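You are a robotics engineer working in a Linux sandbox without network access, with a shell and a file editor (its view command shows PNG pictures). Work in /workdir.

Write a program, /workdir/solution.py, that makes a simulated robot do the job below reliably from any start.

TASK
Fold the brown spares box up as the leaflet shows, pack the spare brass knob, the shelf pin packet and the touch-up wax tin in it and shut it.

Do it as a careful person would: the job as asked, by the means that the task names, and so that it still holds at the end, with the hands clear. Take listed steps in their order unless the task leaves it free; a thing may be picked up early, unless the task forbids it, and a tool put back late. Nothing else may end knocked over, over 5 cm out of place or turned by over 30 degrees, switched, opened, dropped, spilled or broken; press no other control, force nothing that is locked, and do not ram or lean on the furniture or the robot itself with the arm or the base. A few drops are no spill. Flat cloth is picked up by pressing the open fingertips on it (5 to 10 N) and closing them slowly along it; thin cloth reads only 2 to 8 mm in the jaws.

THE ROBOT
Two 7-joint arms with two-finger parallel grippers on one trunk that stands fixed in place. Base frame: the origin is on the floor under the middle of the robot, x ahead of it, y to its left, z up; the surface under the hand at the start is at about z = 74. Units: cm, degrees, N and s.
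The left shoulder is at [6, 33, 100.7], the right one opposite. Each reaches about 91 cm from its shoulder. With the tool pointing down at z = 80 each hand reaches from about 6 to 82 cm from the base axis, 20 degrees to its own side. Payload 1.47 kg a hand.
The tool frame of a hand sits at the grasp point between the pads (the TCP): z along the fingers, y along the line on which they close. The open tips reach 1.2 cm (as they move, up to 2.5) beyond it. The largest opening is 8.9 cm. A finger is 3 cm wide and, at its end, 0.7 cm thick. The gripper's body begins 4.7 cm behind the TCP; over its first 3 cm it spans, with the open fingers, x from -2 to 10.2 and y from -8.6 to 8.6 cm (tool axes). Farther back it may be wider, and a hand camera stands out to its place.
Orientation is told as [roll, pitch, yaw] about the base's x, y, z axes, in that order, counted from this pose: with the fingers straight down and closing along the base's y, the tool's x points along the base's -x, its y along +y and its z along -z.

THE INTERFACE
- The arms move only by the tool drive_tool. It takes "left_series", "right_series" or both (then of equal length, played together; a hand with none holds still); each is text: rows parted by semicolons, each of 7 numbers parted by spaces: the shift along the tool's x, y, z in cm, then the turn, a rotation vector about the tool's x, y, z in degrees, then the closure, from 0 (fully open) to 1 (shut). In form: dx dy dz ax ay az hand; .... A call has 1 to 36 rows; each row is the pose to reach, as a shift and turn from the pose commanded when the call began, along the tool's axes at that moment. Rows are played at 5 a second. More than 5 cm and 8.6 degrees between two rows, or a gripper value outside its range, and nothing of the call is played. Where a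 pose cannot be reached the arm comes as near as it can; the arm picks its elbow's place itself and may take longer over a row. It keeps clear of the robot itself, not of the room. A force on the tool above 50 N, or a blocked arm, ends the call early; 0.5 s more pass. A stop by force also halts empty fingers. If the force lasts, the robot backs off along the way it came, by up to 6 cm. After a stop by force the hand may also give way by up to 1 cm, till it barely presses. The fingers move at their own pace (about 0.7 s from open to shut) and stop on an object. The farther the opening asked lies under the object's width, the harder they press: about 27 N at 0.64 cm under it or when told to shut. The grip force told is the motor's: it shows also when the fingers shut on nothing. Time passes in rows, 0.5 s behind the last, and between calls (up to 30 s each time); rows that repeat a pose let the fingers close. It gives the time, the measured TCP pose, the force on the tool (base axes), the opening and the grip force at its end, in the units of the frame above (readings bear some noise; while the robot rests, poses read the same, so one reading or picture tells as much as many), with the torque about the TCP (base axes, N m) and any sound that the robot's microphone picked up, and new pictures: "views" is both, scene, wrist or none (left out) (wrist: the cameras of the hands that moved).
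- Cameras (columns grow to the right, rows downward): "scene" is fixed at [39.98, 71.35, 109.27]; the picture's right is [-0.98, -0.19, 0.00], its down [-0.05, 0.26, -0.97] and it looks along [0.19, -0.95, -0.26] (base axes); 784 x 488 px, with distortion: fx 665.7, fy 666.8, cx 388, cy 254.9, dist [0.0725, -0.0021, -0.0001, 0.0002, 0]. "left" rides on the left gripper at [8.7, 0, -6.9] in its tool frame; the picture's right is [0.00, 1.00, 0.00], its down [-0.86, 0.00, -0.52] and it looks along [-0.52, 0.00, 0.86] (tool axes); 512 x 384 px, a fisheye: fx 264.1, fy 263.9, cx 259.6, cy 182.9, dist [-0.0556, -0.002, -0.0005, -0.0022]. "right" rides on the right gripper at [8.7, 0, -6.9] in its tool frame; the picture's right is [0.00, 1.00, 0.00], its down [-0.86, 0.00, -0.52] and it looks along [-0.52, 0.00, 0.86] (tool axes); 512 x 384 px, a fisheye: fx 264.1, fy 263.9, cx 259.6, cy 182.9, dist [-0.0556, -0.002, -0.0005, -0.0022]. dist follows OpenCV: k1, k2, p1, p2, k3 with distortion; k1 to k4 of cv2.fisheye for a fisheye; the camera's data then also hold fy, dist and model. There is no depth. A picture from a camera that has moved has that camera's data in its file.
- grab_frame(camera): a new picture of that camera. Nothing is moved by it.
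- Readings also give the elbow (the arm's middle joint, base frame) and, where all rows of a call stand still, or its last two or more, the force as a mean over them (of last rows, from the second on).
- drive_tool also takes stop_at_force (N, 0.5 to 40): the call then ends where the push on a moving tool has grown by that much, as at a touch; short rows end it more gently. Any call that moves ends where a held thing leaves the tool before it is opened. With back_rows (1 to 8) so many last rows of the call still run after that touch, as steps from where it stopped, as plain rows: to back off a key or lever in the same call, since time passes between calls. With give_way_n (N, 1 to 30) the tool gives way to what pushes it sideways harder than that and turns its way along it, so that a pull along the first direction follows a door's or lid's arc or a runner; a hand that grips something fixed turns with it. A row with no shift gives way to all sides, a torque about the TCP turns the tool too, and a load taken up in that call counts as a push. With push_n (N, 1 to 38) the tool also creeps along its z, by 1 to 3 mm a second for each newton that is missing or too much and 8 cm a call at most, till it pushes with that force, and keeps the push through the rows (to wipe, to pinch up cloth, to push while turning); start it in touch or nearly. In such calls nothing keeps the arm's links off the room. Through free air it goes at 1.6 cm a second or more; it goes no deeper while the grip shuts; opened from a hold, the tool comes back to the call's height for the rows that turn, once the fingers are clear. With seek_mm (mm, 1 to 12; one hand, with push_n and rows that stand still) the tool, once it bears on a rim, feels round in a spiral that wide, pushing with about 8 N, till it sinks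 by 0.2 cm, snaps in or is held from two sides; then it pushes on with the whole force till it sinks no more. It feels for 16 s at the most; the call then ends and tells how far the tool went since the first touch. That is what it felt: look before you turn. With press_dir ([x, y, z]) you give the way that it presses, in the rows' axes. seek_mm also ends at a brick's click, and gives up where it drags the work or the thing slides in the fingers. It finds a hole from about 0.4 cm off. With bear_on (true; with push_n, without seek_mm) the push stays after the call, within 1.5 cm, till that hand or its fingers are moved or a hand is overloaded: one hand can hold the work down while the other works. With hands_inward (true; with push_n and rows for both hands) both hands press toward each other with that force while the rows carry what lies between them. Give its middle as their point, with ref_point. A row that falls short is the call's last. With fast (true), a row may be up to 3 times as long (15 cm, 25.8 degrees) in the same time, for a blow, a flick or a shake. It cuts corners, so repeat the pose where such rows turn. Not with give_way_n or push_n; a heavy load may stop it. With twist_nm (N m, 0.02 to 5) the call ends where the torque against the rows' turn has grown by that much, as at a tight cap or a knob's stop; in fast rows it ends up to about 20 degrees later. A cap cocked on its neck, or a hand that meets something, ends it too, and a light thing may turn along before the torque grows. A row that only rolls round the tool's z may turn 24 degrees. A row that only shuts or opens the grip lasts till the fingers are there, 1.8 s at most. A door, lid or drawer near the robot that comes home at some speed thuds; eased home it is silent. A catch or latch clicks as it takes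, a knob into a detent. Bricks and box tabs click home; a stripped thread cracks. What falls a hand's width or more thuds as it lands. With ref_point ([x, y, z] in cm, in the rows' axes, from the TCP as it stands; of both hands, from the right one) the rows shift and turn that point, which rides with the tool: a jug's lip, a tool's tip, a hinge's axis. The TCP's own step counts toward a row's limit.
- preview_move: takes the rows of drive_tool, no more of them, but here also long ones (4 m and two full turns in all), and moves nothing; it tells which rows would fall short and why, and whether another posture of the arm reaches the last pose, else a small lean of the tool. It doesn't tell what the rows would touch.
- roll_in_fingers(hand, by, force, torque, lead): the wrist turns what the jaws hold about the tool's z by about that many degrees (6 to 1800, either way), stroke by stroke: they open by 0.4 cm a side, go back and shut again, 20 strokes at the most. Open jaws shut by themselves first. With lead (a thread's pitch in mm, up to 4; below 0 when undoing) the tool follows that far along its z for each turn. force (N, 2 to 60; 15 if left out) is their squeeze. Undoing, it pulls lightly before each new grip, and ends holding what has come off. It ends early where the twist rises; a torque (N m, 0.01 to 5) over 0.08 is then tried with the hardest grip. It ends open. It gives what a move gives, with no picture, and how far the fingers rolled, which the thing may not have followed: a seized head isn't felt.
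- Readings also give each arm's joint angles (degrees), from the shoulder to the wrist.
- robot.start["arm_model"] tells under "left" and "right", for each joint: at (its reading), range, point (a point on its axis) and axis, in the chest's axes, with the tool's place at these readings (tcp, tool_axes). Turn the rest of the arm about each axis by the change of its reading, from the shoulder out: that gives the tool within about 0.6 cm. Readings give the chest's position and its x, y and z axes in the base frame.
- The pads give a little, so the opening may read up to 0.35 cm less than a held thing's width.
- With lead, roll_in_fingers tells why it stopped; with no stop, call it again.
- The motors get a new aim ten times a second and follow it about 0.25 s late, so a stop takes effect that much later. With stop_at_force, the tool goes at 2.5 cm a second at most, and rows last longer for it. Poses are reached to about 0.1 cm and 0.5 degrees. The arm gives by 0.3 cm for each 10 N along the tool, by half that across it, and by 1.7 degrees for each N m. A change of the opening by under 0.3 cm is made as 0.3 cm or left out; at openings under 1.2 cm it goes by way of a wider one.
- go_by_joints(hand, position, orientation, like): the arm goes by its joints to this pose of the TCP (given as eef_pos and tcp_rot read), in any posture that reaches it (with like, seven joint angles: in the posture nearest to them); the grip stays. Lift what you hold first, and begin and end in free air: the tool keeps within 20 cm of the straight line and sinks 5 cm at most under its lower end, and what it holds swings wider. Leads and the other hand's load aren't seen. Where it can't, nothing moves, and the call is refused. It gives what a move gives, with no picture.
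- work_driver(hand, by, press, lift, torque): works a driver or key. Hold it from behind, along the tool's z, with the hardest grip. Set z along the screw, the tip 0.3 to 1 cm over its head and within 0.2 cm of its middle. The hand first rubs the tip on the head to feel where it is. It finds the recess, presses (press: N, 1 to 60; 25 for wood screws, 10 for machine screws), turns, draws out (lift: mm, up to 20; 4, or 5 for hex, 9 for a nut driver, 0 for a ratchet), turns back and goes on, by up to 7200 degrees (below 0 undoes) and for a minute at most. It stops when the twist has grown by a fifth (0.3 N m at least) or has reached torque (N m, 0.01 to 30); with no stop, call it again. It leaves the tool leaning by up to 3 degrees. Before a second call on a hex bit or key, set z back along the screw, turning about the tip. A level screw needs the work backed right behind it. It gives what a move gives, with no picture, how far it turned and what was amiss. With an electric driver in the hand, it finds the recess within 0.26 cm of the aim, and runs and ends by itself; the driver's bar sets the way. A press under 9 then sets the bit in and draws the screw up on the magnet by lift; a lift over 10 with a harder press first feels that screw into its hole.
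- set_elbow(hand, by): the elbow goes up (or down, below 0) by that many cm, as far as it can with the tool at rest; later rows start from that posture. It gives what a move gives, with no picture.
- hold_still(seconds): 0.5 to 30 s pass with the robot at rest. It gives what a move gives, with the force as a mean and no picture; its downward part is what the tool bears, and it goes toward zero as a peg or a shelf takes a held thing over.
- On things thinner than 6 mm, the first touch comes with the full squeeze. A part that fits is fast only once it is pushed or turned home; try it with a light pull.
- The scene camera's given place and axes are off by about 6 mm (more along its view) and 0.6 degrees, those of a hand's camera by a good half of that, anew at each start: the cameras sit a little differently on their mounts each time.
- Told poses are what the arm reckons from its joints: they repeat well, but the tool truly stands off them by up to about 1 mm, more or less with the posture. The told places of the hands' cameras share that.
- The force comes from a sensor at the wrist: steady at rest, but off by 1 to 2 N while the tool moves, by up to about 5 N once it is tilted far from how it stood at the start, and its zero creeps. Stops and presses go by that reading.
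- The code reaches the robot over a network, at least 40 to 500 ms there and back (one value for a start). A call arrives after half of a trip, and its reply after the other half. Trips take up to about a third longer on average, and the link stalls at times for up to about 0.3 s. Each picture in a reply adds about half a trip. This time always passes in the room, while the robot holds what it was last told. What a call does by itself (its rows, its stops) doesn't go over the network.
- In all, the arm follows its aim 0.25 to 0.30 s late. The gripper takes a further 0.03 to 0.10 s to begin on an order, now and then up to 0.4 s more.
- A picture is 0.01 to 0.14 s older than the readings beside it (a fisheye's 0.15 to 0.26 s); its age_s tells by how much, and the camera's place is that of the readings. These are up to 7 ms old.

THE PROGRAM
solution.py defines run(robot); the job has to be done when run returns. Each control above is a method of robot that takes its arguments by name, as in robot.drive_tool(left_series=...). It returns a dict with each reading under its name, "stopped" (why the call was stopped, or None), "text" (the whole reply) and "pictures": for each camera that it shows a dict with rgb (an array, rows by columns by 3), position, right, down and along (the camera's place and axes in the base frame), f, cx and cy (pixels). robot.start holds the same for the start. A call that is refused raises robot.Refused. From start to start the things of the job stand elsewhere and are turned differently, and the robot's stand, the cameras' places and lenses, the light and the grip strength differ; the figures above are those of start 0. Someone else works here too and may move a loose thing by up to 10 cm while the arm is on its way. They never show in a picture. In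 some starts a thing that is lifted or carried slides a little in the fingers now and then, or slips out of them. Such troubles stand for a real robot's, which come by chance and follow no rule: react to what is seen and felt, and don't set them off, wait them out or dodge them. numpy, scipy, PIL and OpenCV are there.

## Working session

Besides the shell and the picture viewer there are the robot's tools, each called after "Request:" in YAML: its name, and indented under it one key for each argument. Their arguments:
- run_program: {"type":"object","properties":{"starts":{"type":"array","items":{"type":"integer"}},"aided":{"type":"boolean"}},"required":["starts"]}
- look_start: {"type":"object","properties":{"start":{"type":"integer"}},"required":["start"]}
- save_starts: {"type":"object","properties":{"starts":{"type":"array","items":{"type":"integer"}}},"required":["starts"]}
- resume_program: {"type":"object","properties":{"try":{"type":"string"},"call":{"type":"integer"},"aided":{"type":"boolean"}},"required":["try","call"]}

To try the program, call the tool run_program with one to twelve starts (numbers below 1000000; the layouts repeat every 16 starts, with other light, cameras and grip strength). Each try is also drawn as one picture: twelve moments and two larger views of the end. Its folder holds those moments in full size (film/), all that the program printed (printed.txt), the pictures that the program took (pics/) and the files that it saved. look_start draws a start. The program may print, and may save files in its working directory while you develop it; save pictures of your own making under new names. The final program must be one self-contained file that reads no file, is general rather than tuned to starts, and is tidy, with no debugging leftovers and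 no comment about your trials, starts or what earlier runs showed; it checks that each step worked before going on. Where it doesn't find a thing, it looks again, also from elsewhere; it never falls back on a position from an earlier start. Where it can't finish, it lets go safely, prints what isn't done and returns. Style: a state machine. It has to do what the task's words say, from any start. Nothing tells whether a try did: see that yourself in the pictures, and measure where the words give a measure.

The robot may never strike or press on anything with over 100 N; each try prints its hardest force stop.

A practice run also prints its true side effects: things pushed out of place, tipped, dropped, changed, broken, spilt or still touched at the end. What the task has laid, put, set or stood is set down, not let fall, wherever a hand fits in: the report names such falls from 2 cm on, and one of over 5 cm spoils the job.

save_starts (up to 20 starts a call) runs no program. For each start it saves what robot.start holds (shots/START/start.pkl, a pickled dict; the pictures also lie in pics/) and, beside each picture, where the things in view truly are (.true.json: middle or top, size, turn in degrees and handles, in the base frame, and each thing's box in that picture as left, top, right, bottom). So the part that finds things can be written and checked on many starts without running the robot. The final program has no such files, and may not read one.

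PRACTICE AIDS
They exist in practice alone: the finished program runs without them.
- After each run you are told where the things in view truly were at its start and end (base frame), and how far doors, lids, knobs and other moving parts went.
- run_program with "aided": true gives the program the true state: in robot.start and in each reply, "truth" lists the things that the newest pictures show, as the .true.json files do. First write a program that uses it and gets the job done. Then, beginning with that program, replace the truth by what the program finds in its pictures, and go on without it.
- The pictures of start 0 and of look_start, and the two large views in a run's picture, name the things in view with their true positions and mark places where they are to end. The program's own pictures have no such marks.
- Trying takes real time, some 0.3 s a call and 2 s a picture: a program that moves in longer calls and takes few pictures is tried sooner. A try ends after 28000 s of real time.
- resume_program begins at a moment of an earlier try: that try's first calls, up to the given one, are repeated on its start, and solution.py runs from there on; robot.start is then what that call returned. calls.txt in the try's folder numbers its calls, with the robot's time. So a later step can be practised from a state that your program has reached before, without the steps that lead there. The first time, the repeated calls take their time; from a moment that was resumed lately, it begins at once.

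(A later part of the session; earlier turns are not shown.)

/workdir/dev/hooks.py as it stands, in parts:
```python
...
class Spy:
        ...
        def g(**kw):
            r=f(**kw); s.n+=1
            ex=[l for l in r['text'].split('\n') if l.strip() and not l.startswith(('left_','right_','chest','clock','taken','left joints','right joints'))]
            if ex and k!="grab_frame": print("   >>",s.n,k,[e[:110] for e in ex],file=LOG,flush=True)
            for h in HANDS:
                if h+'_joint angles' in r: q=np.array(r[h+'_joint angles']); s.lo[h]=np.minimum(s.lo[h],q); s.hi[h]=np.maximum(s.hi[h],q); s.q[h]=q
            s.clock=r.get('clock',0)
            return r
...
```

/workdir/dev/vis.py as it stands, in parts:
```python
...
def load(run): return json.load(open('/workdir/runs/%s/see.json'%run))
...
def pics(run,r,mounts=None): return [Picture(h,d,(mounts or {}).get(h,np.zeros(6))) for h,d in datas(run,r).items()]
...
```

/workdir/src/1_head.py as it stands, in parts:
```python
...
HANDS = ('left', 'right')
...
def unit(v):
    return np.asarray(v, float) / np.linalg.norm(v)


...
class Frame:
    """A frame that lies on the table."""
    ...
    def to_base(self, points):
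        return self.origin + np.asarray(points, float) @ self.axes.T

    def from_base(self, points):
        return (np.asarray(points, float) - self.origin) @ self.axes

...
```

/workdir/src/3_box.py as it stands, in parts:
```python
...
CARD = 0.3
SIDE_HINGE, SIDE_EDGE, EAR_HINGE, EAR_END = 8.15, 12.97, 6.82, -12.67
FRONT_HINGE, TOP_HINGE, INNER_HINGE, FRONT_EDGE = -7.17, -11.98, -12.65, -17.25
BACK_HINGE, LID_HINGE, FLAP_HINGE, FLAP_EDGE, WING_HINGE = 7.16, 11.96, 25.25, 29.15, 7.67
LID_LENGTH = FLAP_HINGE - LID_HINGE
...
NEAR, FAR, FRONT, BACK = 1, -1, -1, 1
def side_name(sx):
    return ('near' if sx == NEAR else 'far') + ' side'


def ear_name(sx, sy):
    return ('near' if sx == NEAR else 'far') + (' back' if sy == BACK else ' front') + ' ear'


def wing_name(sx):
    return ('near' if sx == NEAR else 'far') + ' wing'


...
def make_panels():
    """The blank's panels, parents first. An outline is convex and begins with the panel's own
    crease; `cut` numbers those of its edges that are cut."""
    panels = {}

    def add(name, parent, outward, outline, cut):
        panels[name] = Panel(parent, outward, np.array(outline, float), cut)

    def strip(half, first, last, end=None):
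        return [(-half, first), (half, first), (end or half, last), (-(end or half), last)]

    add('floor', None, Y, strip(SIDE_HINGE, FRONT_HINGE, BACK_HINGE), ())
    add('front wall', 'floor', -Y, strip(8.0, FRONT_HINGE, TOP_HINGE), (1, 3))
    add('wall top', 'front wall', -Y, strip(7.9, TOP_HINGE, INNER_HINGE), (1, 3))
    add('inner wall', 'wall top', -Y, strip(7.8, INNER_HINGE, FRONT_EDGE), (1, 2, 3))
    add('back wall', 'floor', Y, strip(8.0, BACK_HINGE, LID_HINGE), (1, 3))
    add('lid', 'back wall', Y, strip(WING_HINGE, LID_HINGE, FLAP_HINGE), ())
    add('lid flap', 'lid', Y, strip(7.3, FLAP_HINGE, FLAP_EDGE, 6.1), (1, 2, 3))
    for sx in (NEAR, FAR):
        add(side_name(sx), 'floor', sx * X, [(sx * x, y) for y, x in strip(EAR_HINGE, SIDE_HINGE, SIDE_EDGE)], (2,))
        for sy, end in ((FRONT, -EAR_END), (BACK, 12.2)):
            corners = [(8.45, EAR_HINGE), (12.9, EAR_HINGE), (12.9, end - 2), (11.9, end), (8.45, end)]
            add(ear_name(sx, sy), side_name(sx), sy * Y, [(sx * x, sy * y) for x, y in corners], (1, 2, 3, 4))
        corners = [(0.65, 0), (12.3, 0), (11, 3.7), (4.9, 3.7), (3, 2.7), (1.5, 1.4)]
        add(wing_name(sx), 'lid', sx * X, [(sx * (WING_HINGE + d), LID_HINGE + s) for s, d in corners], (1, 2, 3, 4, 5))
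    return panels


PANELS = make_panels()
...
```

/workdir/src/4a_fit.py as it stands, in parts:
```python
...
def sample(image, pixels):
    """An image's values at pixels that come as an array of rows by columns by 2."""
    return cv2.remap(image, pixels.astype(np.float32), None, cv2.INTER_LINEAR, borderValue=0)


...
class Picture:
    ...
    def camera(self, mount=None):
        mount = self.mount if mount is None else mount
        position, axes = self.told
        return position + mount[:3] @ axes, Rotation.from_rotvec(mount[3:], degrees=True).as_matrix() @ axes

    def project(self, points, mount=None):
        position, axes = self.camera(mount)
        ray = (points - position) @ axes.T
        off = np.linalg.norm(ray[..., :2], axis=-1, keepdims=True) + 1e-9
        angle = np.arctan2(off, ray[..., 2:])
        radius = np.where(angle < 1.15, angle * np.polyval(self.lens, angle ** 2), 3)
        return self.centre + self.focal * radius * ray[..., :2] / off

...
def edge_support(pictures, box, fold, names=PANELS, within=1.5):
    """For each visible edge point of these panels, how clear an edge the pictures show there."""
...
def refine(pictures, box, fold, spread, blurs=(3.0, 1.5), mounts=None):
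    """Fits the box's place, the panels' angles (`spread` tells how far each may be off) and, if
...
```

```bash
cd /workdir && cat dev/truth_eyes.py dev/hooks.py dev/x.py dev/vis.py dev/t.py mk.sh
```

```text
# ---- development stand-in for the vision: the truth
import json, time
np.set_printoptions(precision=2, suppress=True)
TN={'right side':'near side','left side':'far side','right front ear':'near front ear','left front ear':'far front ear','right back ear':'near back ear','left back ear':'far back ear','right lid wing':'near wing','left lid wing':'far wing'}
AB=lambda n:''.join(w[0] for w in n.split()).upper() if n not in('far wing','front wall') else {'far wing':'FWg','front wall':'FW'}[n]
class Truth:
    def __init__(s,robot): s.robot=robot; s.T={}; s.fold={}; s.box=None; s.take(robot.start)
    def take(s,r):
        new={t['name']:t for t in r.get('truth',[]) or []}; s.T.update(new)
        for n,t in new.items():
            if 'now' in t: k=n.replace('brown spares box ',''); s.fold[TN.get(k,k)]=t['now']
        if 'brown spares box' in new:
            b=new['brown spares box']; c=np.array(b['centre'][:2]); yaw=b['yaw']%360
            ref={'right side':(8.15,0),'left side':(-8.15,0),'front wall':(0,-7.17),'back wall':(0,7.16)}
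            P=[((0,0),c)]+[(v,np.array(new['brown spares box '+k]['pivot'][:2])) for k,v in ref.items() if 'brown spares box '+k in new]
            if s.fold.get('back wall',0)<1 and 'brown spares box lid flap' in new and abs(s.fold.get('lid',0))<1: P.append(((0,25.25),np.array(new['brown spares box lid flap']['pivot'][:2])))
            a=np.array([p[0] for p in P],float); w=np.array([p[1] for p in P])
            if len(P)>=3:
                a0,w0=a-a.mean(0),w-w.mean(0); y=np.degrees(np.arctan2((a0[:,0]*w0[:,1]-a0[:,1]*w0[:,0]).sum(),(a0*w0).sum()))%360
                yaw=float(np.clip(y,yaw-0.5,yaw+0.5)); c=w.mean(0)-turn(Z,yaw)[:2,:2]@a.mean(0)
            s.box=Frame(c[0],c[1],yaw); s.tilt=b['tilt']
    def grab(s,cam):
        r=s.robot.grab_frame(camera=cam); s.take(r); return r
    def text(s): return ' '.join('%s=%d'%(AB(k),round(v)) for k,v in sorted(s.fold.items()) if abs(v)>=1.5)+' box=(%.1f %.1f %.1f)'%(s.box.x,s.box.y,s.box.yaw)
class Eyes:
    def __init__(s,robot): s.robot=robot; s.tr=Truth(robot); s.n=0; s.records=[]
    def shot(s,kind,hands,**kw):
        pics=[s.tr.grab(h)['pictures'][h] for h in hands]
        s.n+=1
        np.savez_compressed('see%03d.npz'%s.n,**{h:p['rgb'] for h,p in zip(hands,pics)}) if SAVE else None
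        s.records.append(dict(n=s.n,kind=kind,state=STATE[0],cams={h:{k:(np.asarray(v).tolist() if k!='model' else v) for k,v in p.items() if k!='rgb'} for h,p in zip(hands,pics)},box=[s.tr.box.x,s.tr.box.y,s.tr.box.yaw],fold=dict(s.tr.fold),
            things={k:v for k,v in s.tr.T.items() if not k.startswith('brown')},poses={h:[np.asarray(x).tolist() for x in JOB[0].arms.measured(h)] for h in HANDS},**kw))
        json.dump(s.records,open('see.json','w'))
    @property
    def last_seen(s): return {n:(np.array(s.tr.T[n]['centre']),s.tr.T[n]['yaw']) for n in SPARES}
    def view(s,h): s.shot('calib',[h])
    def find_blank(s): s.shot('survey',HANDS); return s.tr.box
    def calibrate(s,views,box): return s.tr.box
    def fit_box(s,hands,box,fold,panels):
        s.shot('fit',hands,prior=[box.x,box.y,box.yaw],prior_fold=dict(fold),panels=list(panels))
        for p in panels: fold[p]=s.tr.fold[p]
        JOB[0].log('  see',s.tr.text()); return s.tr.box
    def find_spare(s,n): s.shot('spare',['left'],name=n); return s.last_seen[n]
    def clear_heading(s,n):
        L=s.last_seen; d=min((L[m][0]-L[n][0] for m in L if m!=n),key=np.linalg.norm); return np.degrees(np.arctan2(d[1],d[0]))
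    def plan_slide(s,box):
        from scipy.spatial import cKDTree
        edge=EDGES[int(np.argmin([np.hypot(box.x-a,box.y-b) for a,b,_ in EDGES]))][2]
        L=s.last_seen; P=np.array([L[n][0][:2] for n in L]); v=np.linalg.svd(P-P.mean(0))[2][0]; D=Frame(*P.mean(0),np.degrees(np.arctan2(v[1],v[0]))+90); pts=D.to_base([(x,y,0) for x in np.linspace(-5.5,5.5,12) for y in np.linspace(-12.5,12.5,26)])
        x=max(min(51,edge+19),edge+10)
        for y in np.arange(-6,-30,-1.):
            g=Frame(x,y,180+float(np.interp(x,[47,56],[8,0])*np.interp(y,[-20,-6],[0,1]))); q=g.from_base(pts)
            if not ((q[:,1]>-23.5)&(abs(q[:,0])<5)|(q[:,1]>-19.5)&(abs(q[:,0])<15)).any(): break
        q=box.from_base(pts); best=None
        for a in ((10.4,EAR_END),(0,FRONT_EDGE),(-10.4,EAR_END)):
            cl=np.hypot(np.maximum(abs(q[:,0]-a[0])-0.6,0),np.maximum(abs(q[:,1]-a[1]+2)-2,0)).min()
            sc=min(cl,2)+0.01*a[0]
            if best is None or sc>best[0]: best=(sc,a)
        a=best[1]; return g,{'left':a,'right':(float(np.clip(a[0],-4,4)),FLAP_EDGE)}
EDGES=[(60.2,-16.4,43),(45.5,-24.7,28.5),(63.5,-9.5,38),(57.3,-7,43),(59.5,-12.4,38),(53.1,1.3,33),(65,-4.3,43),(64.2,-5.4,43),(48.3,-14.8,29),(64.3,-5.3,48),(48.2,-5.3,33),(52,-18.9,38),(49.3,-12.8,34),(54.3,-2.6,28),(62.2,-2.1,43),(58.6,-8.9,43)]
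SAVE=True; STATE=['']; JOB=[None]
LOG=open('log.txt','w')
def _fmt(v):
    if isinstance(v,np.ndarray): return '('+' '.join('%.2f'%x for x in v)+')'
    return '%.2f'%v if isinstance(v,(float,np.floating)) else str(v)
def _log(self,*a,truth=0):
    t=''
    if truth and DETAIL: self.eyes.tr.grab('scene'); t=self.eyes.tr.text()
    print(*map(_fmt,a),t,file=LOG,flush=True)
Job.log=_log
DETAIL=True
class Spy:
    def __init__(s,r): s._r=r; s.n=0; s.start=r.start; s.Refused=r.Refused; s.lo={h:np.full(7,999.) for h in HANDS}; s.hi={h:np.full(7,-999.) for h in HANDS}; s.q={}
    def __getattr__(s,k):
        f=getattr(s._r,k)
        def g(**kw):
            r=f(**kw); s.n+=1
            ex=[l for l in r['text'].split('\n') if l.strip() and not l.startswith(('left_','right_','chest','clock','taken','left joints','right joints'))]
            if ex and k!="grab_frame": print("   >>",s.n,k,[e[:110] for e in ex],file=LOG,flush=True)
            for h in HANDS:
                if h+'_joint angles' in r: q=np.array(r[h+'_joint angles']); s.lo[h]=np.minimum(s.lo[h],q); s.hi[h]=np.maximum(s.hi[h],q); s.q[h]=q
            s.clock=r.get('clock',0)
            return r
        return g
def drive_states(job,robot,state,until=None):
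    JOB[0]=job; fails=Counter()
    while state and state!=until:
        STATE[0]=state; print('==',state,'call',robot.n,'t',getattr(robot,'clock',0),time.strftime('%H:%M:%S'),file=LOG,flush=True)
        try: nxt=getattr(job,state)()
        except Setback as e:
            print('FAILED',state,'call',robot.n,e); print('FAILED',e,file=LOG,flush=True); fails[state]+=1
            if fails[state]>=2 or state in('close_wings','tuck_flap','roll_front'): return
            job.retreat(); nxt=state; job.eyes.tr.grab('scene'); job.fold=Counter(job.eyes.tr.fold)
        for h in HANDS: print('   q',h,robot.lo[h].round().astype(int),robot.hi[h].round().astype(int),file=LOG,flush=True); robot.lo[h][:]=999; robot.hi[h][:]=-999
        state=nxt
    print('done',job.eyes.tr.text())
def resumed(robot,grip=None):
    job=JOB[0]=Job(robot); tr=job.eyes.tr
    for c in ('scene','left','right'): tr.grab(c)
    job.box=tr.box; job.fold=Counter(tr.fold); job.grip=grip
    for h in HANDS:
        if not grip or grip[0]!=h: job.arms.settle(h)
    job.log('resumed',tr.text()); return job
def run(robot):
    robot=Spy(robot); drive_states(Job(robot),robot,'survey')
import json,glob,time,sys
exec(''.join(open('/workdir/src/'+f).read() for f in ('1_head.py','2_arms.py','3_box.py','4a_fit.py')))
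import os
if os.path.exists('/workdir/src/4b_eyes.py'): exec(open('/workdir/src/4b_eyes.py').read())
np.set_printoptions(precision=2,suppress=True,linewidth=200)
def load(run): return json.load(open('/workdir/runs/%s/see.json'%run))
def datas(run,r):
    z=np.load('/workdir/runs/%s/see%03d.npz'%(run,r['n'])); return {h:dict(c,rgb=z[h]) for h,c in r['cams'].items()}
def pics(run,r,mounts=None): return [Picture(h,d,(mounts or {}).get(h,np.zeros(6))) for h,d in datas(run,r).items()]
def overlay(p,box,fold,k=2,mask=False):
    im=cv2.resize(p.rgb[...,::-1],None,fx=k,fy=k,interpolation=cv2.INTER_CUBIC).copy()
    if mask: im[cv2.resize(p.usable,None,fx=k,fy=k)<0.5,0]=200
    e=Edges(p,box,fold)
    for u,v in p.project(e.points(place_panels(box,fold))): cv2.circle(im,(int(round((u+.5)*k-.5)),int(round((v+.5)*k-.5))),1,(0,255,0),-1)
    return im
exec(open('/workdir/dev/vis.py').read())
for run in sorted(glob.glob('runs/043*')):
    run=run[5:]; R=[r for r in load(run) if r['kind']=='calib']; P=[p for r in R for p in pics(run,r)]
    t=time.time(); M={h:np.zeros(6) for h in HANDS}; b0=Frame(*R[0]['box'])
    b,f=refine(P,Frame(b0.x+.3,b0.y-.2,b0.yaw+.5),Counter(),{},(6,3,1.5,1.2),M)
    print(run,np.array([b.x-b0.x,b.y-b0.y,b.yaw-b0.yaw]),M['left'],M['right'],'%.2f %.1fs'%(edge_support(P,b,f).mean(),time.time()-t))
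    if run=='043_start6':
        ims=[]
        for p in (P[0],P[3]):
            p.mount=M[p.hand]; k=32
            x,y=np.meshgrid(np.arange(-18.5,30.5,1/k),np.arange(-14,14,1/k)[::-1]); im=sample(p.rgb,p.project(b.to_base(np.dstack([y,x,np.full_like(x,.3)]))))[...,::-1].copy(); ims.append(im)
        im=np.hstack([ims[0][:,:22*k],ims[1][:,22*k:]]); im=cv2.convertScaleAbs(im,alpha=1.8,beta=-110)
        for pn in PANELS.values():
            for c in pn.outline: cv2.circle(im,(int((c[1]+18.5)*k),int((14-c[0])*k)-1),2,(0,0,255),-1)
        cv2.imwrite('v/a.png',im)
cat src/1_head.py src/2_arms.py src/3_box.py dev/truth_eyes.py src/5_job.py dev/hooks.py dev/x.py > solution.py
```

```bash
cd /workdir && sed -n 318,392p src/5_job.py; cat dev/dry.py
```

```text
            self.see(*panels)

        self.hold('right', 2.5, attitude(180, -22))
        look()
        self.lift_edge('left', FRONT, FRONT_HINGE, FRONT_EDGE, 5)
        self.work('left', [under(a) for a in [*np.linspace(14, 17, 3), *np.linspace(22, 88, 10)]], step=0.7, turn_step=4)
        self.work('left', [over(beta) for beta in (10, 22, 34, 45)], step=0.6)
        self.arms.wait(5)
        self.move('left', [over(15), under(80), under(65), self.edge_pose(FRONT, -16, 8, 35)], step=1.5)
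        self.fold['front wall'], self.fold['wall top'] = 52, 16
        look('front wall', 'wall top', 'inner wall')
        self.expect('front wall', 35)
        self.park('left', attitude(180, 32), 0)
        return 'roll_front'

    def hold_back_ears(self):
        """The right fingers stand on the two back ears, which keeps both side walls upright."""
        R = attitude(90, -18)
        self.let_go()
        self.park('right', R, OPEN)
        self.move('right', self.box.pose([0, 6.9, 11], R, OPEN))
        self.see()
        self.move('right', self.box.pose([0, 6.9, 6.2], R, OPEN))
        self.push('right', -Z, 6, rows=8)
        self.log('ears', self.force('right'), self.tip('right'))
        self.work('right', self.box.pose([0, 6.9, self.tip('right')[2] - 0.55], R, 7.9), step=0.2)
        self.push('right', -Z, 10, rows=8, bear_on=True)
        self.log('ears', self.force('right'), self.tip('right'), truth=1)
        self.grip = ('right', 6.9)

    def roll_front(self):
        """One finger rolls the inner wall over the ears, then the jaws pinch it to the front wall."""
        inner = finger_toward(attitude(180), Y)

        def by_back(y, z, lean, gap):
            return self.box.pose([0, y, z], attitude(180, lean), gap, inner, dy=0.3 * inner)

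        def by_pad(beta, along, lean):
            y, z = front_point(90, beta, along, 68)
            y, z = (y - 0.2, z - 0.15) if beta < 145 else (y, z - 0.3)
            gap = (y - FRONT_HINGE + 0.18) * cos(lean) + max(0, -sin(lean)) * (WALL_TOP - z)
            return self.box.pose([0, y, z], attitude(180, lean), 6 if beta < 110 else gap, inner)

        self.hold_back_ears()
        self.move('left', by_back(-17.5, 9, 32, 0))
        self.see()
        bent = self.fold['wall top'] + self.fold['inner wall'] - 6
        self.move('left', by_back(-16.5, 5, 32, 0))
        way = [by_back(*front_point(wall, bent, 2.9), 32, 0) for wall in (35, 45, 55, 65)]
        way += [by_back(*front_point(wall, max(bent, beta), along), 32, 6.5) for wall, beta, along in ((82, 15, 3.5), (88, 30, 3.8))]
        self.work('left', way, step=0.8)
        self.work('left', [by_back(*front_point(wall, max(bent, beta), 4), lean, 6.5)
                           for wall, beta, lean in ((90, 55, 28), (90, 78, 22), (88, 100, 15))], step=0.4, turn_step=3)
        self.log('roll', self.force('left'), truth=1)
        self.work('left', [by_pad(*station) for station in ((105, 3.9, 12), (120, 3.85, 6), (135, 3.85, 0), (148, 3.85, -6),
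                                                            (158, 3.85, -12))], step=0.3, turn_step=3)
        for station in ((167, 3.75, -12), (174, 3.6, -12), (180, 3.5, -12), (186, 3.4, -8)):
            self.work('left', [by_pad(*station)] * 2, step=0.3, turn_step=3)
            self.log('roll', station[0], self.force('left'), self.tip('left', inner), self.arms.measured('left').gap, self.arms.reply['left_gripper_force'])
        self.log('rolled', truth=1)
        if self.arms.measured('left').gap > 1.7:
            raise Setback('the inner wall did not come flat to the front wall')
        self.work('left', self.arms.shifted('left', 0 * Z, 3.5))
        self.arms.rise('left', 9)
        self.fold['front wall'], self.fold['wall top'], self.fold['inner wall'] = 90, 71, 107
        return 'lock_front'

    def lock_front(self):
        """Presses on the wall top till the inner wall's two tabs click into their slots."""
        self.arms.rise('right', 11)
        self.grip = None
        self.move('right', self.box.pose([0, 8, 13], attitude(90, -20), OPEN))
        self.move('left', self.box.pose([0, -6.7, 10], attitude(180)))
        self.see()
        self.move('left', self.box.pose([0, -6.7, WALL_TOP + 0.5], attitude(180)))
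import sys,pickle,numpy as np
src=''.join(open('/workdir/src/'+f).read() for f in ('1_head.py','2_arms.py','3_box.py'))
exec(src)
STATE=['']
def spheres(p,R,gap):
    L=[(0,s*(gap/2+0.4),z,r) for s in(-1,1) for z,r in((0,1.4),(-2.5,1.7))]+[(0,s*(gap/2*0.6+3.6),-5.5,2.1) for s in(-1,1)]+[(0,s*2,-9,4.2) for s in (-1,1)]+[(0,0,z,4.8) for z in(-13,-17,-21,-25)]+[(8.7,0,-7.5,2.4),(6,0,-11,2),(9.5,0,-10.5,2)]
    L=np.array(L,float); return p+L[:,:3]@R.T,L[:,3]
class Fake:
    Refused=RuntimeError
    def __init__(s):
        s.P={'left':Pose(np.array([43,17,100.]),TOOL_DOWN,OPEN),'right':Pose(np.array([43,-17,100.]),TOOL_DOWN,OPEN)}; s.stat={}; s.start=s.rep(); s.calls=0; s.rows=0
    def rep(s,text=''):
        r={'stopped':None,'text':text}
        for h,(p,R,g) in s.P.items():
            f=np.zeros(3)
            if STATE[0]=="slide_blank" and p[2]<77: f=JOB[0].box.axes@Y*(-7 if h=="left" else 7)
            if STATE[0]=="start_sides" and p[2]<81 and abs(JOB[0].box.from_base(p)[0])<14.6: f=JOB[0].box.axes@X*(26 if h=='left' else -26)
            if STATE[0]=='pack' and g<4.6: g+=0.7
            r.update({h+'_eef_pos':p,h+'_tcp_rot':Rotation.from_matrix(R@TOOL_DOWN).as_euler('xyz',degrees=True),h+'_finger_gap':g,h+'_ft_force':f,h+'_gripper_force':20})
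        return r
    def check(s):
        st=s.stat.setdefault(STATE[0],dict(clear=99,lo=[99,99],hi=[0,0],low=99))
        (a,ra),(b,rb)=[spheres(*s.P[h]) for h in HANDS]
        D=(np.linalg.norm(a[:,None]-b[None],axis=-1)-ra[:,None]-rb[None]); d=D.min()
        if d<st['clear']: st['clear']=d; st['at']=s.calls; i,k=np.unravel_index(D.argmin(),D.shape); st['pair']=(int(i),int(k),JOB[0].box.from_base(a[i]).round().tolist(),JOB[0].box.from_base(b[k]).round().tolist()) if JOB[0].box else None
        st['low']=min(st['low'],(a[4:,2]-ra[4:]).min()-74,(b[4:,2]-rb[4:]).min()-74)
        for i,h in enumerate(HANDS):
            w=wrist_reach(h,*s.P[h][:2]); st['lo'][i]=min(st['lo'][i],w); st['hi'][i]=max(st['hi'][i],w)
    def drive_tool(s,left_series=None,right_series=None,**kw):
        s.calls+=1; P0=dict(s.P); S={h:np.array([r.split() for r in t.split(';')],float) for h,t in(('left',left_series),('right',right_series)) if t}
        for i in range(len(next(iter(S.values())))):
            s.rows+=1
            for h,rows in S.items():
                r=rows[i]; p=P0[h].p+P0[h].R@r[:3]; R=P0[h].R@Rotation.from_rotvec(r[3:6],degrees=True).as_matrix()
                assert np.linalg.norm(p-s.P[h].p)<5 and angle_between(R,s.P[h].R)<8.6,(STATE,h,angle_between(R,s.P[h].R))
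                s.P[h]=Pose(p,R,np.interp(r[6],[0,.25,.5,.75,.9,1],[OPEN,6.69,4.4,2.21,.8,0]))
            s.check()
        return s.rep('click, click' if STATE[0]=='lock_front' else '')
    def go_by_joints(s,**k): return s.rep()
    def hold_still(s,**k): return s.rep()
class Eyes:
    def __init__(s,r): s.last_seen={n:(np.array([55+7*i,20,75.]),100.) for i,n in enumerate(SPARES)}
    def find_blank(s): return Frame(*START)
    def plan_slide(s,b): return Frame(*GOAL),{'left':(10.4,EAR_END),'right':(4,FLAP_EDGE)}
    def fit_box(s,h,box,f,p): return box
    def view(s,h): pass
    def calibrate(s,v,b): return b
    def clear_heading(s,n): return 0.
    def find_spare(s,n):
        if JOB[0].box.from_base(JOB[0].arms.tip('left'))[1]>-6: s.last_seen[n]=(JOB[0].box.to_base([0,0,1]),0.)
        return s.last_seen[n]
exec(open('/workdir/src/5_job.py').read()); Job.log=lambda *a,**k:None
JOB=[None]
def dry(start,goal,verbose=True):
    global START,GOAL; START,GOAL=start,goal; STATE[0]=''
    r=Fake(); j=JOB[0]=Job(r); st='survey'
    while st: STATE[0]=st; st=getattr(j,st)()
    if verbose:
        for k,v in r.stat.items(): print('%-16s clear %.1f (call %d) low %.1f reach L %.0f-%.0f R %.0f-%.0f'%(k,v['clear'],v['at'],v['low'],v['lo'][0],v['hi'][0],v['lo'][1],v['hi'][1]),v['pair'] if v['clear']<5 else '')
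        print(r.calls,'calls',r.rows,'rows')
    return r.stat
if __name__=='__main__':
    dry((60,-10,170),(50,-12,184))
    for g in ((47,-8,184),(47,-18,184),(47,-8,192),(54,-20,184),(58,-6,184),(58,-6,178),(53,-20,180)):
        S=dry(g,g,False); S.pop('pack'); print(g,[(f,i,k,round(float(S[k][f][i]),1)) for f,fn in(('lo',min),('hi',max)) for i in(0,1) for k in [fn(S,key=lambda k:S[k][f][i])]])
```

View /workdir/v/a.png

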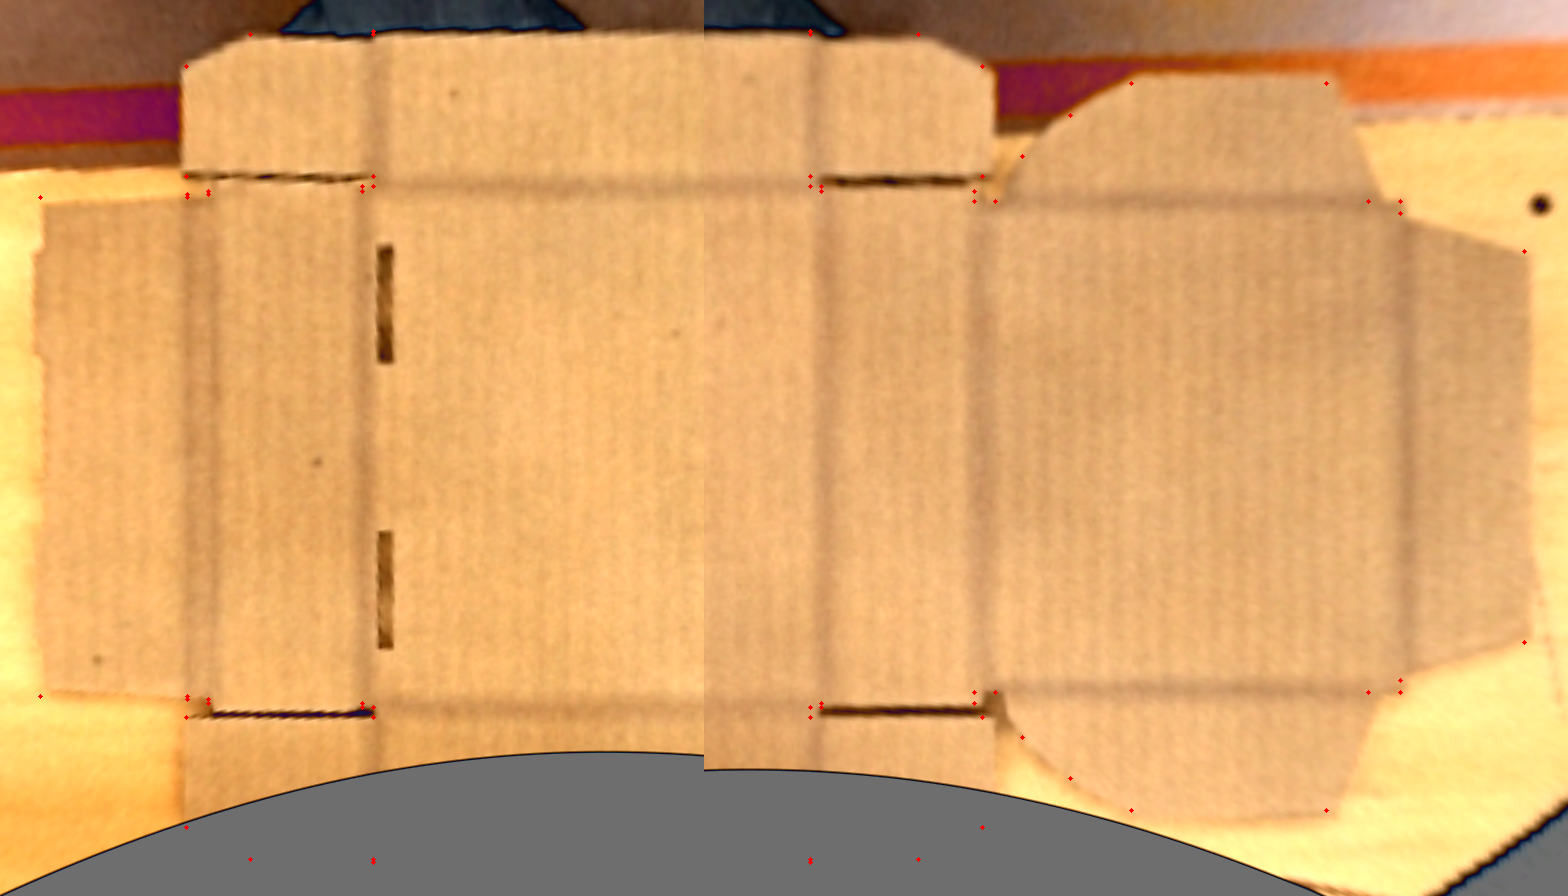

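```bash
cd /workdir && python - <<'E'
import re
s=open('src/3_box.py').read()
a=s.index("    add('floor'"); b=s.index("    return panels")
s=s[:a]+'''    add('floor', None, Y, strip(SIDE_HINGE, FRONT_HINGE, BACK_HINGE), ())
    add('front wall', 'floor', -Y, strip(8.2, FRONT_HINGE, TOP_HINGE), (1, 3))
    add('wall top', 'front wall', -Y, strip(8.0, TOP_HINGE, INNER_HINGE), (1, 3))
    add('inner wall', 'wall top', -Y, strip(7.85, INNER_HINGE, FRONT_EDGE, 7.65), (1, 2, 3))
    add('back wall', 'floor', Y, strip(8.2, BACK_HINGE, LID_HINGE), (1, 3))
    add('lid', 'back wall', Y, strip(WING_HINGE, LID_HINGE, FLAP_HINGE), ())
    add('lid flap', 'lid', Y, strip(7.15, FLAP_HINGE, FLAP_EDGE, 6.1), (1, 2, 3))
    for sx in (NEAR, FAR):
        add(side_name(sx), 'floor', sx * X, [(sx * x, y) for y, x in strip(EAR_HINGE, SIDE_HINGE, SIDE_EDGE)], (2,))
        for sy in (FRONT, BACK):
            corners = [(8.45, EAR_HINGE), (12.85, EAR_HINGE), (12.85, EAR_END - 2), (11.85, EAR_END), (8.45, EAR_END)]
            add(ear_name(sx, sy), side_name(sx), sy * Y, [(sx * x, sy * y) for x, y in corners], (1, 2, 3, 4))
        corners = [(0.85, 0), (12.75, 0), (11.3, 3.95), (4.9, 3.95), (2.9, 2.7), (1.5, 1.3)]
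        add(wing_name(sx), 'lid', sx * X, [(sx * (WING_HINGE + d), LID_HINGE + s) for s, d in corners], (1, 2, 3, 4, 5))
'''+s[b:]
s=s.replace("8.15, 12.97, 6.82, -12.67","8.15, 12.97, 6.82, 12.67").replace("25.25, 29.15, 7.67","25.25, 29.25, 7.67")
open('src/3_box.py','w').write(s)
E
cat > dev/t2.py <<'E'
exec(open('/workdir/dev/vis.py').read())
from collections import defaultdict
res=defaultdict(list)
for run in sorted(glob.glob('runs/043*')+glob.glob('runs/039*')):
    run=run[5:]
    try: R=[r for r in load(run) if r['kind']=='calib']
    except: continue
    if len(R)<6: continue
    P=[p for r in R for p in pics(run,r)]
    M={h:np.zeros(6) for h in HANDS}; b0=Frame(*R[0]['box'])
    b,f=refine(P,Frame(b0.x+.3,b0.y-.2,b0.yaw+.5),Counter(),{},(6,3,1.5,1.2),M)
    print(run,np.array([b.x-b0.x,b.y-b0.y,b.yaw-b0.yaw]),M['left'],M['right'],'%.2f'%(edge_support(P,b,f).mean()))
    for p in P:
        p.mount=M[p.hand]; eye=b.from_base(p.camera()[0])
        for name,pn in PANELS.items():
            c=np.pad(pn.outline,((0,0),(0,1)))
            for k in pn.cut:
                a,e=c[k],c[(k+1)%len(c)]; rim=np.cross(unit(e-a),Z); rim*=np.sign(rim@(a-c.mean(0)))
                if (eye-a)@rim>-1: continue   # only edges whose rim is hidden: top edge is the silhouette
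                for half,(t0,t1) in enumerate(((.1,.45),(.55,.9))):
                    off=np.arange(-.5,.5,.02); t=np.linspace(t0,t1,8)
                    Q=a+(e-a)*t[:,None,None]+off[None,:,None]*rim+CARD*Z
                    px=p.project(b.to_base(Q))
                    if sample(p.usable,px).min()<.99: continue
                    v=sample(p.tone,px).mean(0); g=np.linalg.norm(v[4:]-v[:-4],axis=1); 
                    if g.max()>.04: res[name.replace('near ','').replace('far ',''),k,half].append(off[2:-2][g.argmax()])
for k,v in sorted(res.items()): print(k,len(v),'%.2f +- %.2f'%(np.median(v),np.subtract(*np.percentile(v,[75,25]))))
E
python dev/t2.py
```

```text
039_start1 [-0.03  0.2   0.08] [-0.4   0.02  0.13  0.09  0.11  0.1 ] [-0.23 -0.   -0.12  0.23 -0.   -0.35] 0.92
039_start13 [-0.01  0.14  0.14] [ 0.16 -0.01 -0.08  0.39  0.05  0.01] [-0.33 -0.07 -0.44 -0.05  0.47  0.32] 0.91
039_start5 [-0.01  0.17  0.05] [ 0.43  0.07 -0.24  0.28 -0.16  0.35] [-0.21  0.13  0.98  0.47 -0.1  -0.1 ] 0.92
043_start1 [0.06 0.17 0.02] [-0.35 -0.07  0.14  0.15  0.17  0.03] [-0.16  0.1  -0.13  0.07  0.02 -0.16] 0.92
043_start13 [-0.01  0.16  0.32] [ 0.27  0.01 -0.15  0.38  0.15  0.09] [-0.36  0.02 -0.4  -0.21  0.44  0.35] 0.91
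043_start14 [0.09 0.23 0.09] [-0.14  0.03 -0.27  0.29  0.01 -0.17] [-0.04  0.25  0.54  0.12 -0.08 -0.03] 0.94
043_start5 [ 0.05  0.18 -0.17] [ 0.26  0.04 -0.21  0.19 -0.25  0.07] [-0.17  0.22  0.96  0.27 -0.05 -0.17] 0.92
043_start6 [-0.01  0.25  0.06] [ 0.39  0.02  0.59  0.45 -0.37  0.08] [ 0.37  0.07 -0.07 -0.22 -0.06  0.02] 0.94
043_start9 [-0.02  0.19  0.29] [-0.02 -0.34  0.19  0.21 -0.08  0.  ] [ 0.04 -0.18 -0.18  0.06  0.07 -0.04] 0.94
('back ear', 1, 0) 17 -0.06 +- 0.16
('back ear', 1, 1) 15 -0.08 +- 0.15
('back ear', 2, 0) 12 -0.11 +- 0.13
('back ear', 2, 1) 10 -0.11 +- 0.13
('back ear', 3, 0) 12 -0.11 +- 0.08
('back ear', 3, 1) 28 -0.08 +- 0.11
('back wall', 1, 0) 47 0.22 +- 0.10
('back wall', 1, 1) 39 0.24 +- 0.11
('back wall', 3, 0) 50 0.12 +- 0.24
('back wall', 3, 1) 52 0.22 +- 0.19
('front ear', 1, 0) 15 -0.04 +- 0.10
('front ear', 1, 1) 17 -0.02 +- 0.10
('front ear', 2, 0) 14 0.02 +- 0.16
('front ear', 2, 1) 16 0.01 +- 0.27
('front ear', 3, 0) 24 0.05 +- 0.15
('front ear', 3, 1) 19 0.04 +- 0.12
('front wall', 1, 0) 35 0.30 +- 0.25
('front wall', 1, 1) 38 0.31 +- 0.20
('front wall', 3, 0) 46 0.13 +- 0.26
('front wall', 3, 1) 51 0.10 +- 0.25
('inner wall', 1, 0) 8 0.00 +- 0.05
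('inner wall', 1, 1) 9 -0.04 +- 0.04
('inner wall', 3, 0) 4 -0.04 +- 0.13
('inner wall', 3, 1) 5 0.00 +- 0.04
('lid flap', 1, 0) 5 0.12 +- 0.02
('lid flap', 1, 1) 6 0.03 +- 0.05
('lid flap', 3, 0) 1 0.44 +- 0.00
('lid flap', 3, 1) 2 0.11 +- 0.01
('side', 2, 0) 2 -0.03 +- 0.01
('side', 2, 1) 6 0.00 +- 0.06
('wall top', 1, 0) 41 0.34 +- 0.14
('wall top', 1, 1) 36 0.33 +- 0.09
('wall top', 3, 0) 41 0.30 +- 0.46
('wall top', 3, 1) 44 0.34 +- 0.11
('wing', 1, 0) 2 0.41 +- 0.03
('wing', 2, 0) 10 0.10 +- 0.14
('wing', 2, 1) 11 0.10 +- 0.44
('wing', 3, 0) 20 -0.02 +- 0.07
('wing', 3, 1) 19 0.06 +- 0.07
('wing', 4, 0) 6 0.13 +- 0.08
('wing', 4, 1) 3 0.34 +- 0.06
```

```bash
cd /workdir && cat > dev/t3.py <<'E'
exec(open('/workdir/dev/vis.py').read())
from collections import defaultdict
res=defaultdict(list)
for run in sorted(glob.glob('runs/043*')):
    run=run[5:]
    R=[r for r in load(run) if r['kind']=='calib']
    P=[p for r in R for p in pics(run,r)]
    M={h:np.zeros(6) for h in HANDS}; b0=Frame(*R[0]['box'])
    b,f=refine(P,Frame(b0.x+.3,b0.y-.2,b0.yaw+.5),Counter(),{},(6,3,1.5,1.2),M)
    for p in P:
        p.mount=M[p.hand]
        for name,pn in PANELS.items():
            if not pn.parent: continue
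            c=np.pad(pn.outline,((0,0),(0,1))); a,e=c[0],c[1]
            off=np.arange(-.6,.61,.02); t=np.linspace(.1,.9,30) if name!='front wall' else np.linspace(.38,.62,10)
            Q=a+(e-a)*t[:,None,None]+off[None,:,None]*pn.outward+CARD*Z
            px=p.project(b.to_base(Q)); ok=sample(p.usable,px).min(1)>.99
            if ok.sum()<6: continue
            v=sample(p.tone,px)[ok].mean(0)[:,0]; v=np.linspace(v[:3].mean(),v[-3:].mean(),len(v))-v
            if v.max()>.03: w=np.maximum(v-.4*v.max(),0); res[name].append((w@off)/w.sum())
for k,v in sorted(res.items()): print(k,len(v),'%.2f +- %.2f'%(np.median(v),np.subtract(*np.percentile(v,[75,25]))))
E
python dev/t3.py; python - <<'E'
import json
d=json.load(open('/workdir/shots/3/pics/000_scene.true.json')) if __import__('os').path.exists('/workdir/shots/3/pics/000_scene.true.json') else None
import glob
print(glob.glob('/workdir/shots/3/**',recursive=True))
E
```

```text
back wall 36 0.09 +- 0.10
far back ear 34 0.14 +- 0.10
far front ear 31 -0.15 +- 0.08
far side 36 0.01 +- 0.05
far wing 35 -0.01 +- 0.05
front wall 36 -0.17 +- 0.08
inner wall 28 -0.17 +- 0.07
lid 35 0.10 +- 0.09
lid flap 24 0.16 +- 0.07
near back ear 35 0.10 +- 0.12
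near front ear 22 -0.12 +- 0.08
near side 36 -0.01 +- 0.05
near wing 30 -0.01 +- 0.09
wall top 22 -0.26 +- 0.04
['/workdir/shots/3/', '/workdir/shots/3/start.pkl', '/workdir/shots/3/pics', '/workdir/shots/3/pics/000_scene.png', '/workdir/shots/3/pics/000_left.json', '/workdir/shots/3/pics/000_left.png', '/workdir/shots/3/pics/000_scene.json', '/workdir/shots/3/pics/000_scene.true.json', '/workdir/shots/3/pics/000_right.true.json', '/workdir/shots/3/pics/000_right.png', '/workdir/shots/3/pics/000_left.true.json', '/workdir/shots/3/pics/000_right.json']
```

```bash
cd /workdir && python - <<'E'
s=open('src/3_box.py').read()
s=s.replace("SIDE_HINGE, SIDE_EDGE, EAR_HINGE, EAR_END = 8.15, 12.97, 6.82, 12.67","SIDE_HINGE, SIDE_EDGE, EAR_HINGE, EAR_END = 8.15, 12.97, 6.82, -12.8")
s=s.replace("-12.65, -17.25","-12.65, -17.35").replace("25.25, 29.25, 7.67","25.25, 29.15, 7.67")
s=s.replace("""        for sy in (FRONT, BACK):
            corners = [(8.45, EAR_HINGE), (12.85, EAR_HINGE), (12.85, EAR_END - 2), (11.85, EAR_END), (8.45, EAR_END)]""","""        for sy, end in ((FRONT, -EAR_END), (BACK, 12.4)):
            corners = [(8.45, EAR_HINGE), (12.8, EAR_HINGE), (12.8, end - 2), (11.8, end), (8.45, end)]""")
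s=s.replace("[(0.85, 0), (12.75, 0), (11.3, 3.95), (4.9, 3.95), (2.9, 2.7), (1.5, 1.3)]","[(0.7, 0), (12.65, 0), (11.2, 3.95), (4.7, 3.95), (2.6, 2.8), (1.3, 1.3)]")
s=s.replace("strip(7.15, FLAP","strip(7.25, FLAP")
open('src/3_box.py','w').write(s)
E
python dev/t2.py | grep -v wall; python dev/t3.py
```

```text
039_start1 [-0.01  0.09 -0.  ] [-0.37  0.1   0.16 -0.05  0.14  0.02] [-0.2  -0.   -0.12  0.23  0.07 -0.45] 0.92
039_start13 [ 0.01 -0.    0.16] [ 0.17  0.03 -0.07  0.32  0.04  0.01] [-0.33 -0.1  -0.45 -0.    0.47  0.3 ] 0.91
039_start5 [0.02 0.03 0.03] [ 0.42  0.17 -0.19  0.11 -0.19  0.34] [-0.18  0.1   0.99  0.54 -0.07 -0.12] 0.92
043_start1 [ 0.06  0.02 -0.05] [-0.36 -0.01  0.17  0.03  0.14 -0.03] [-0.14  0.09 -0.12  0.1   0.07 -0.26] 0.92
043_start13 [0.   0.   0.35] [ 0.28  0.05 -0.13  0.29  0.15  0.1 ] [-0.37 -0.03 -0.39 -0.11  0.41  0.35] 0.91
043_start14 [0.1  0.07 0.09] [-0.12  0.09 -0.25  0.15  0.02 -0.18] [-0.06  0.22  0.55  0.18 -0.12 -0.08] 0.94
043_start5 [ 0.05  0.03 -0.23] [ 0.28  0.11 -0.18  0.08 -0.24 -0.  ] [-0.16  0.19  0.96  0.34 -0.02 -0.24] 0.92
043_start6 [-0.01  0.07  0.08] [ 0.38  0.07  0.62  0.35 -0.41  0.09] [ 0.36  0.01 -0.06 -0.12 -0.06 -0.01] 0.94
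043_start9 [-0.02  0.02  0.26] [-0.01 -0.28  0.23  0.09 -0.08 -0.01] [ 0.04 -0.22 -0.18  0.14  0.07 -0.12] 0.94
('back ear', 1, 0) 16 -0.01 +- 0.21
('back ear', 1, 1) 14 -0.03 +- 0.12
('back ear', 2, 0) 13 -0.04 +- 0.12
('back ear', 2, 1) 10 -0.02 +- 0.11
('back ear', 3, 0) 12 -0.01 +- 0.09
('back ear', 3, 1) 27 0.00 +- 0.07
('front ear', 1, 0) 12 -0.02 +- 0.09
('front ear', 1, 1) 16 0.01 +- 0.09
('front ear', 2, 0) 14 0.06 +- 0.13
('front ear', 2, 1) 16 0.05 +- 0.25
('front ear', 3, 0) 26 0.02 +- 0.14
('front ear', 3, 1) 19 0.10 +- 0.14
('lid flap', 1, 0) 5 0.02 +- 0.02
('lid flap', 1, 1) 6 0.00 +- 0.06
('lid flap', 3, 0) 1 0.38 +- 0.00
('lid flap', 3, 1) 1 0.02 +- 0.00
('side', 2, 0) 2 -0.03 +- 0.01
('side', 2, 1) 6 -0.01 +- 0.04
('wing', 1, 0) 2 0.39 +- 0.03
('wing', 2, 0) 11 0.06 +- 0.17
('wing', 2, 1) 11 0.12 +- 0.50
('wing', 3, 0) 20 -0.06 +- 0.05
('wing', 3, 1) 19 -0.06 +- 0.08
('wing', 4, 0) 4 0.01 +- 0.10
('wing', 4, 1) 2 0.34 +- 0.10
back wall 36 -0.06 +- 0.06
far back ear 34 -0.01 +- 0.09
far front ear 31 -0.01 +- 0.07
far side 36 0.00 +- 0.04
far wing 35 -0.01 +- 0.06
front wall 36 -0.03 +- 0.07
inner wall 32 -0.02 +- 0.07
lid 36 0.00 +- 0.05
lid flap 25 0.05 +- 0.05
near back ear 35 -0.04 +- 0.07
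near front ear 24 -0.04 +- 0.06
near side 36 -0.02 +- 0.04
near wing 30 -0.00 +- 0.07
wall top 30 -0.17 +- 0.06
```

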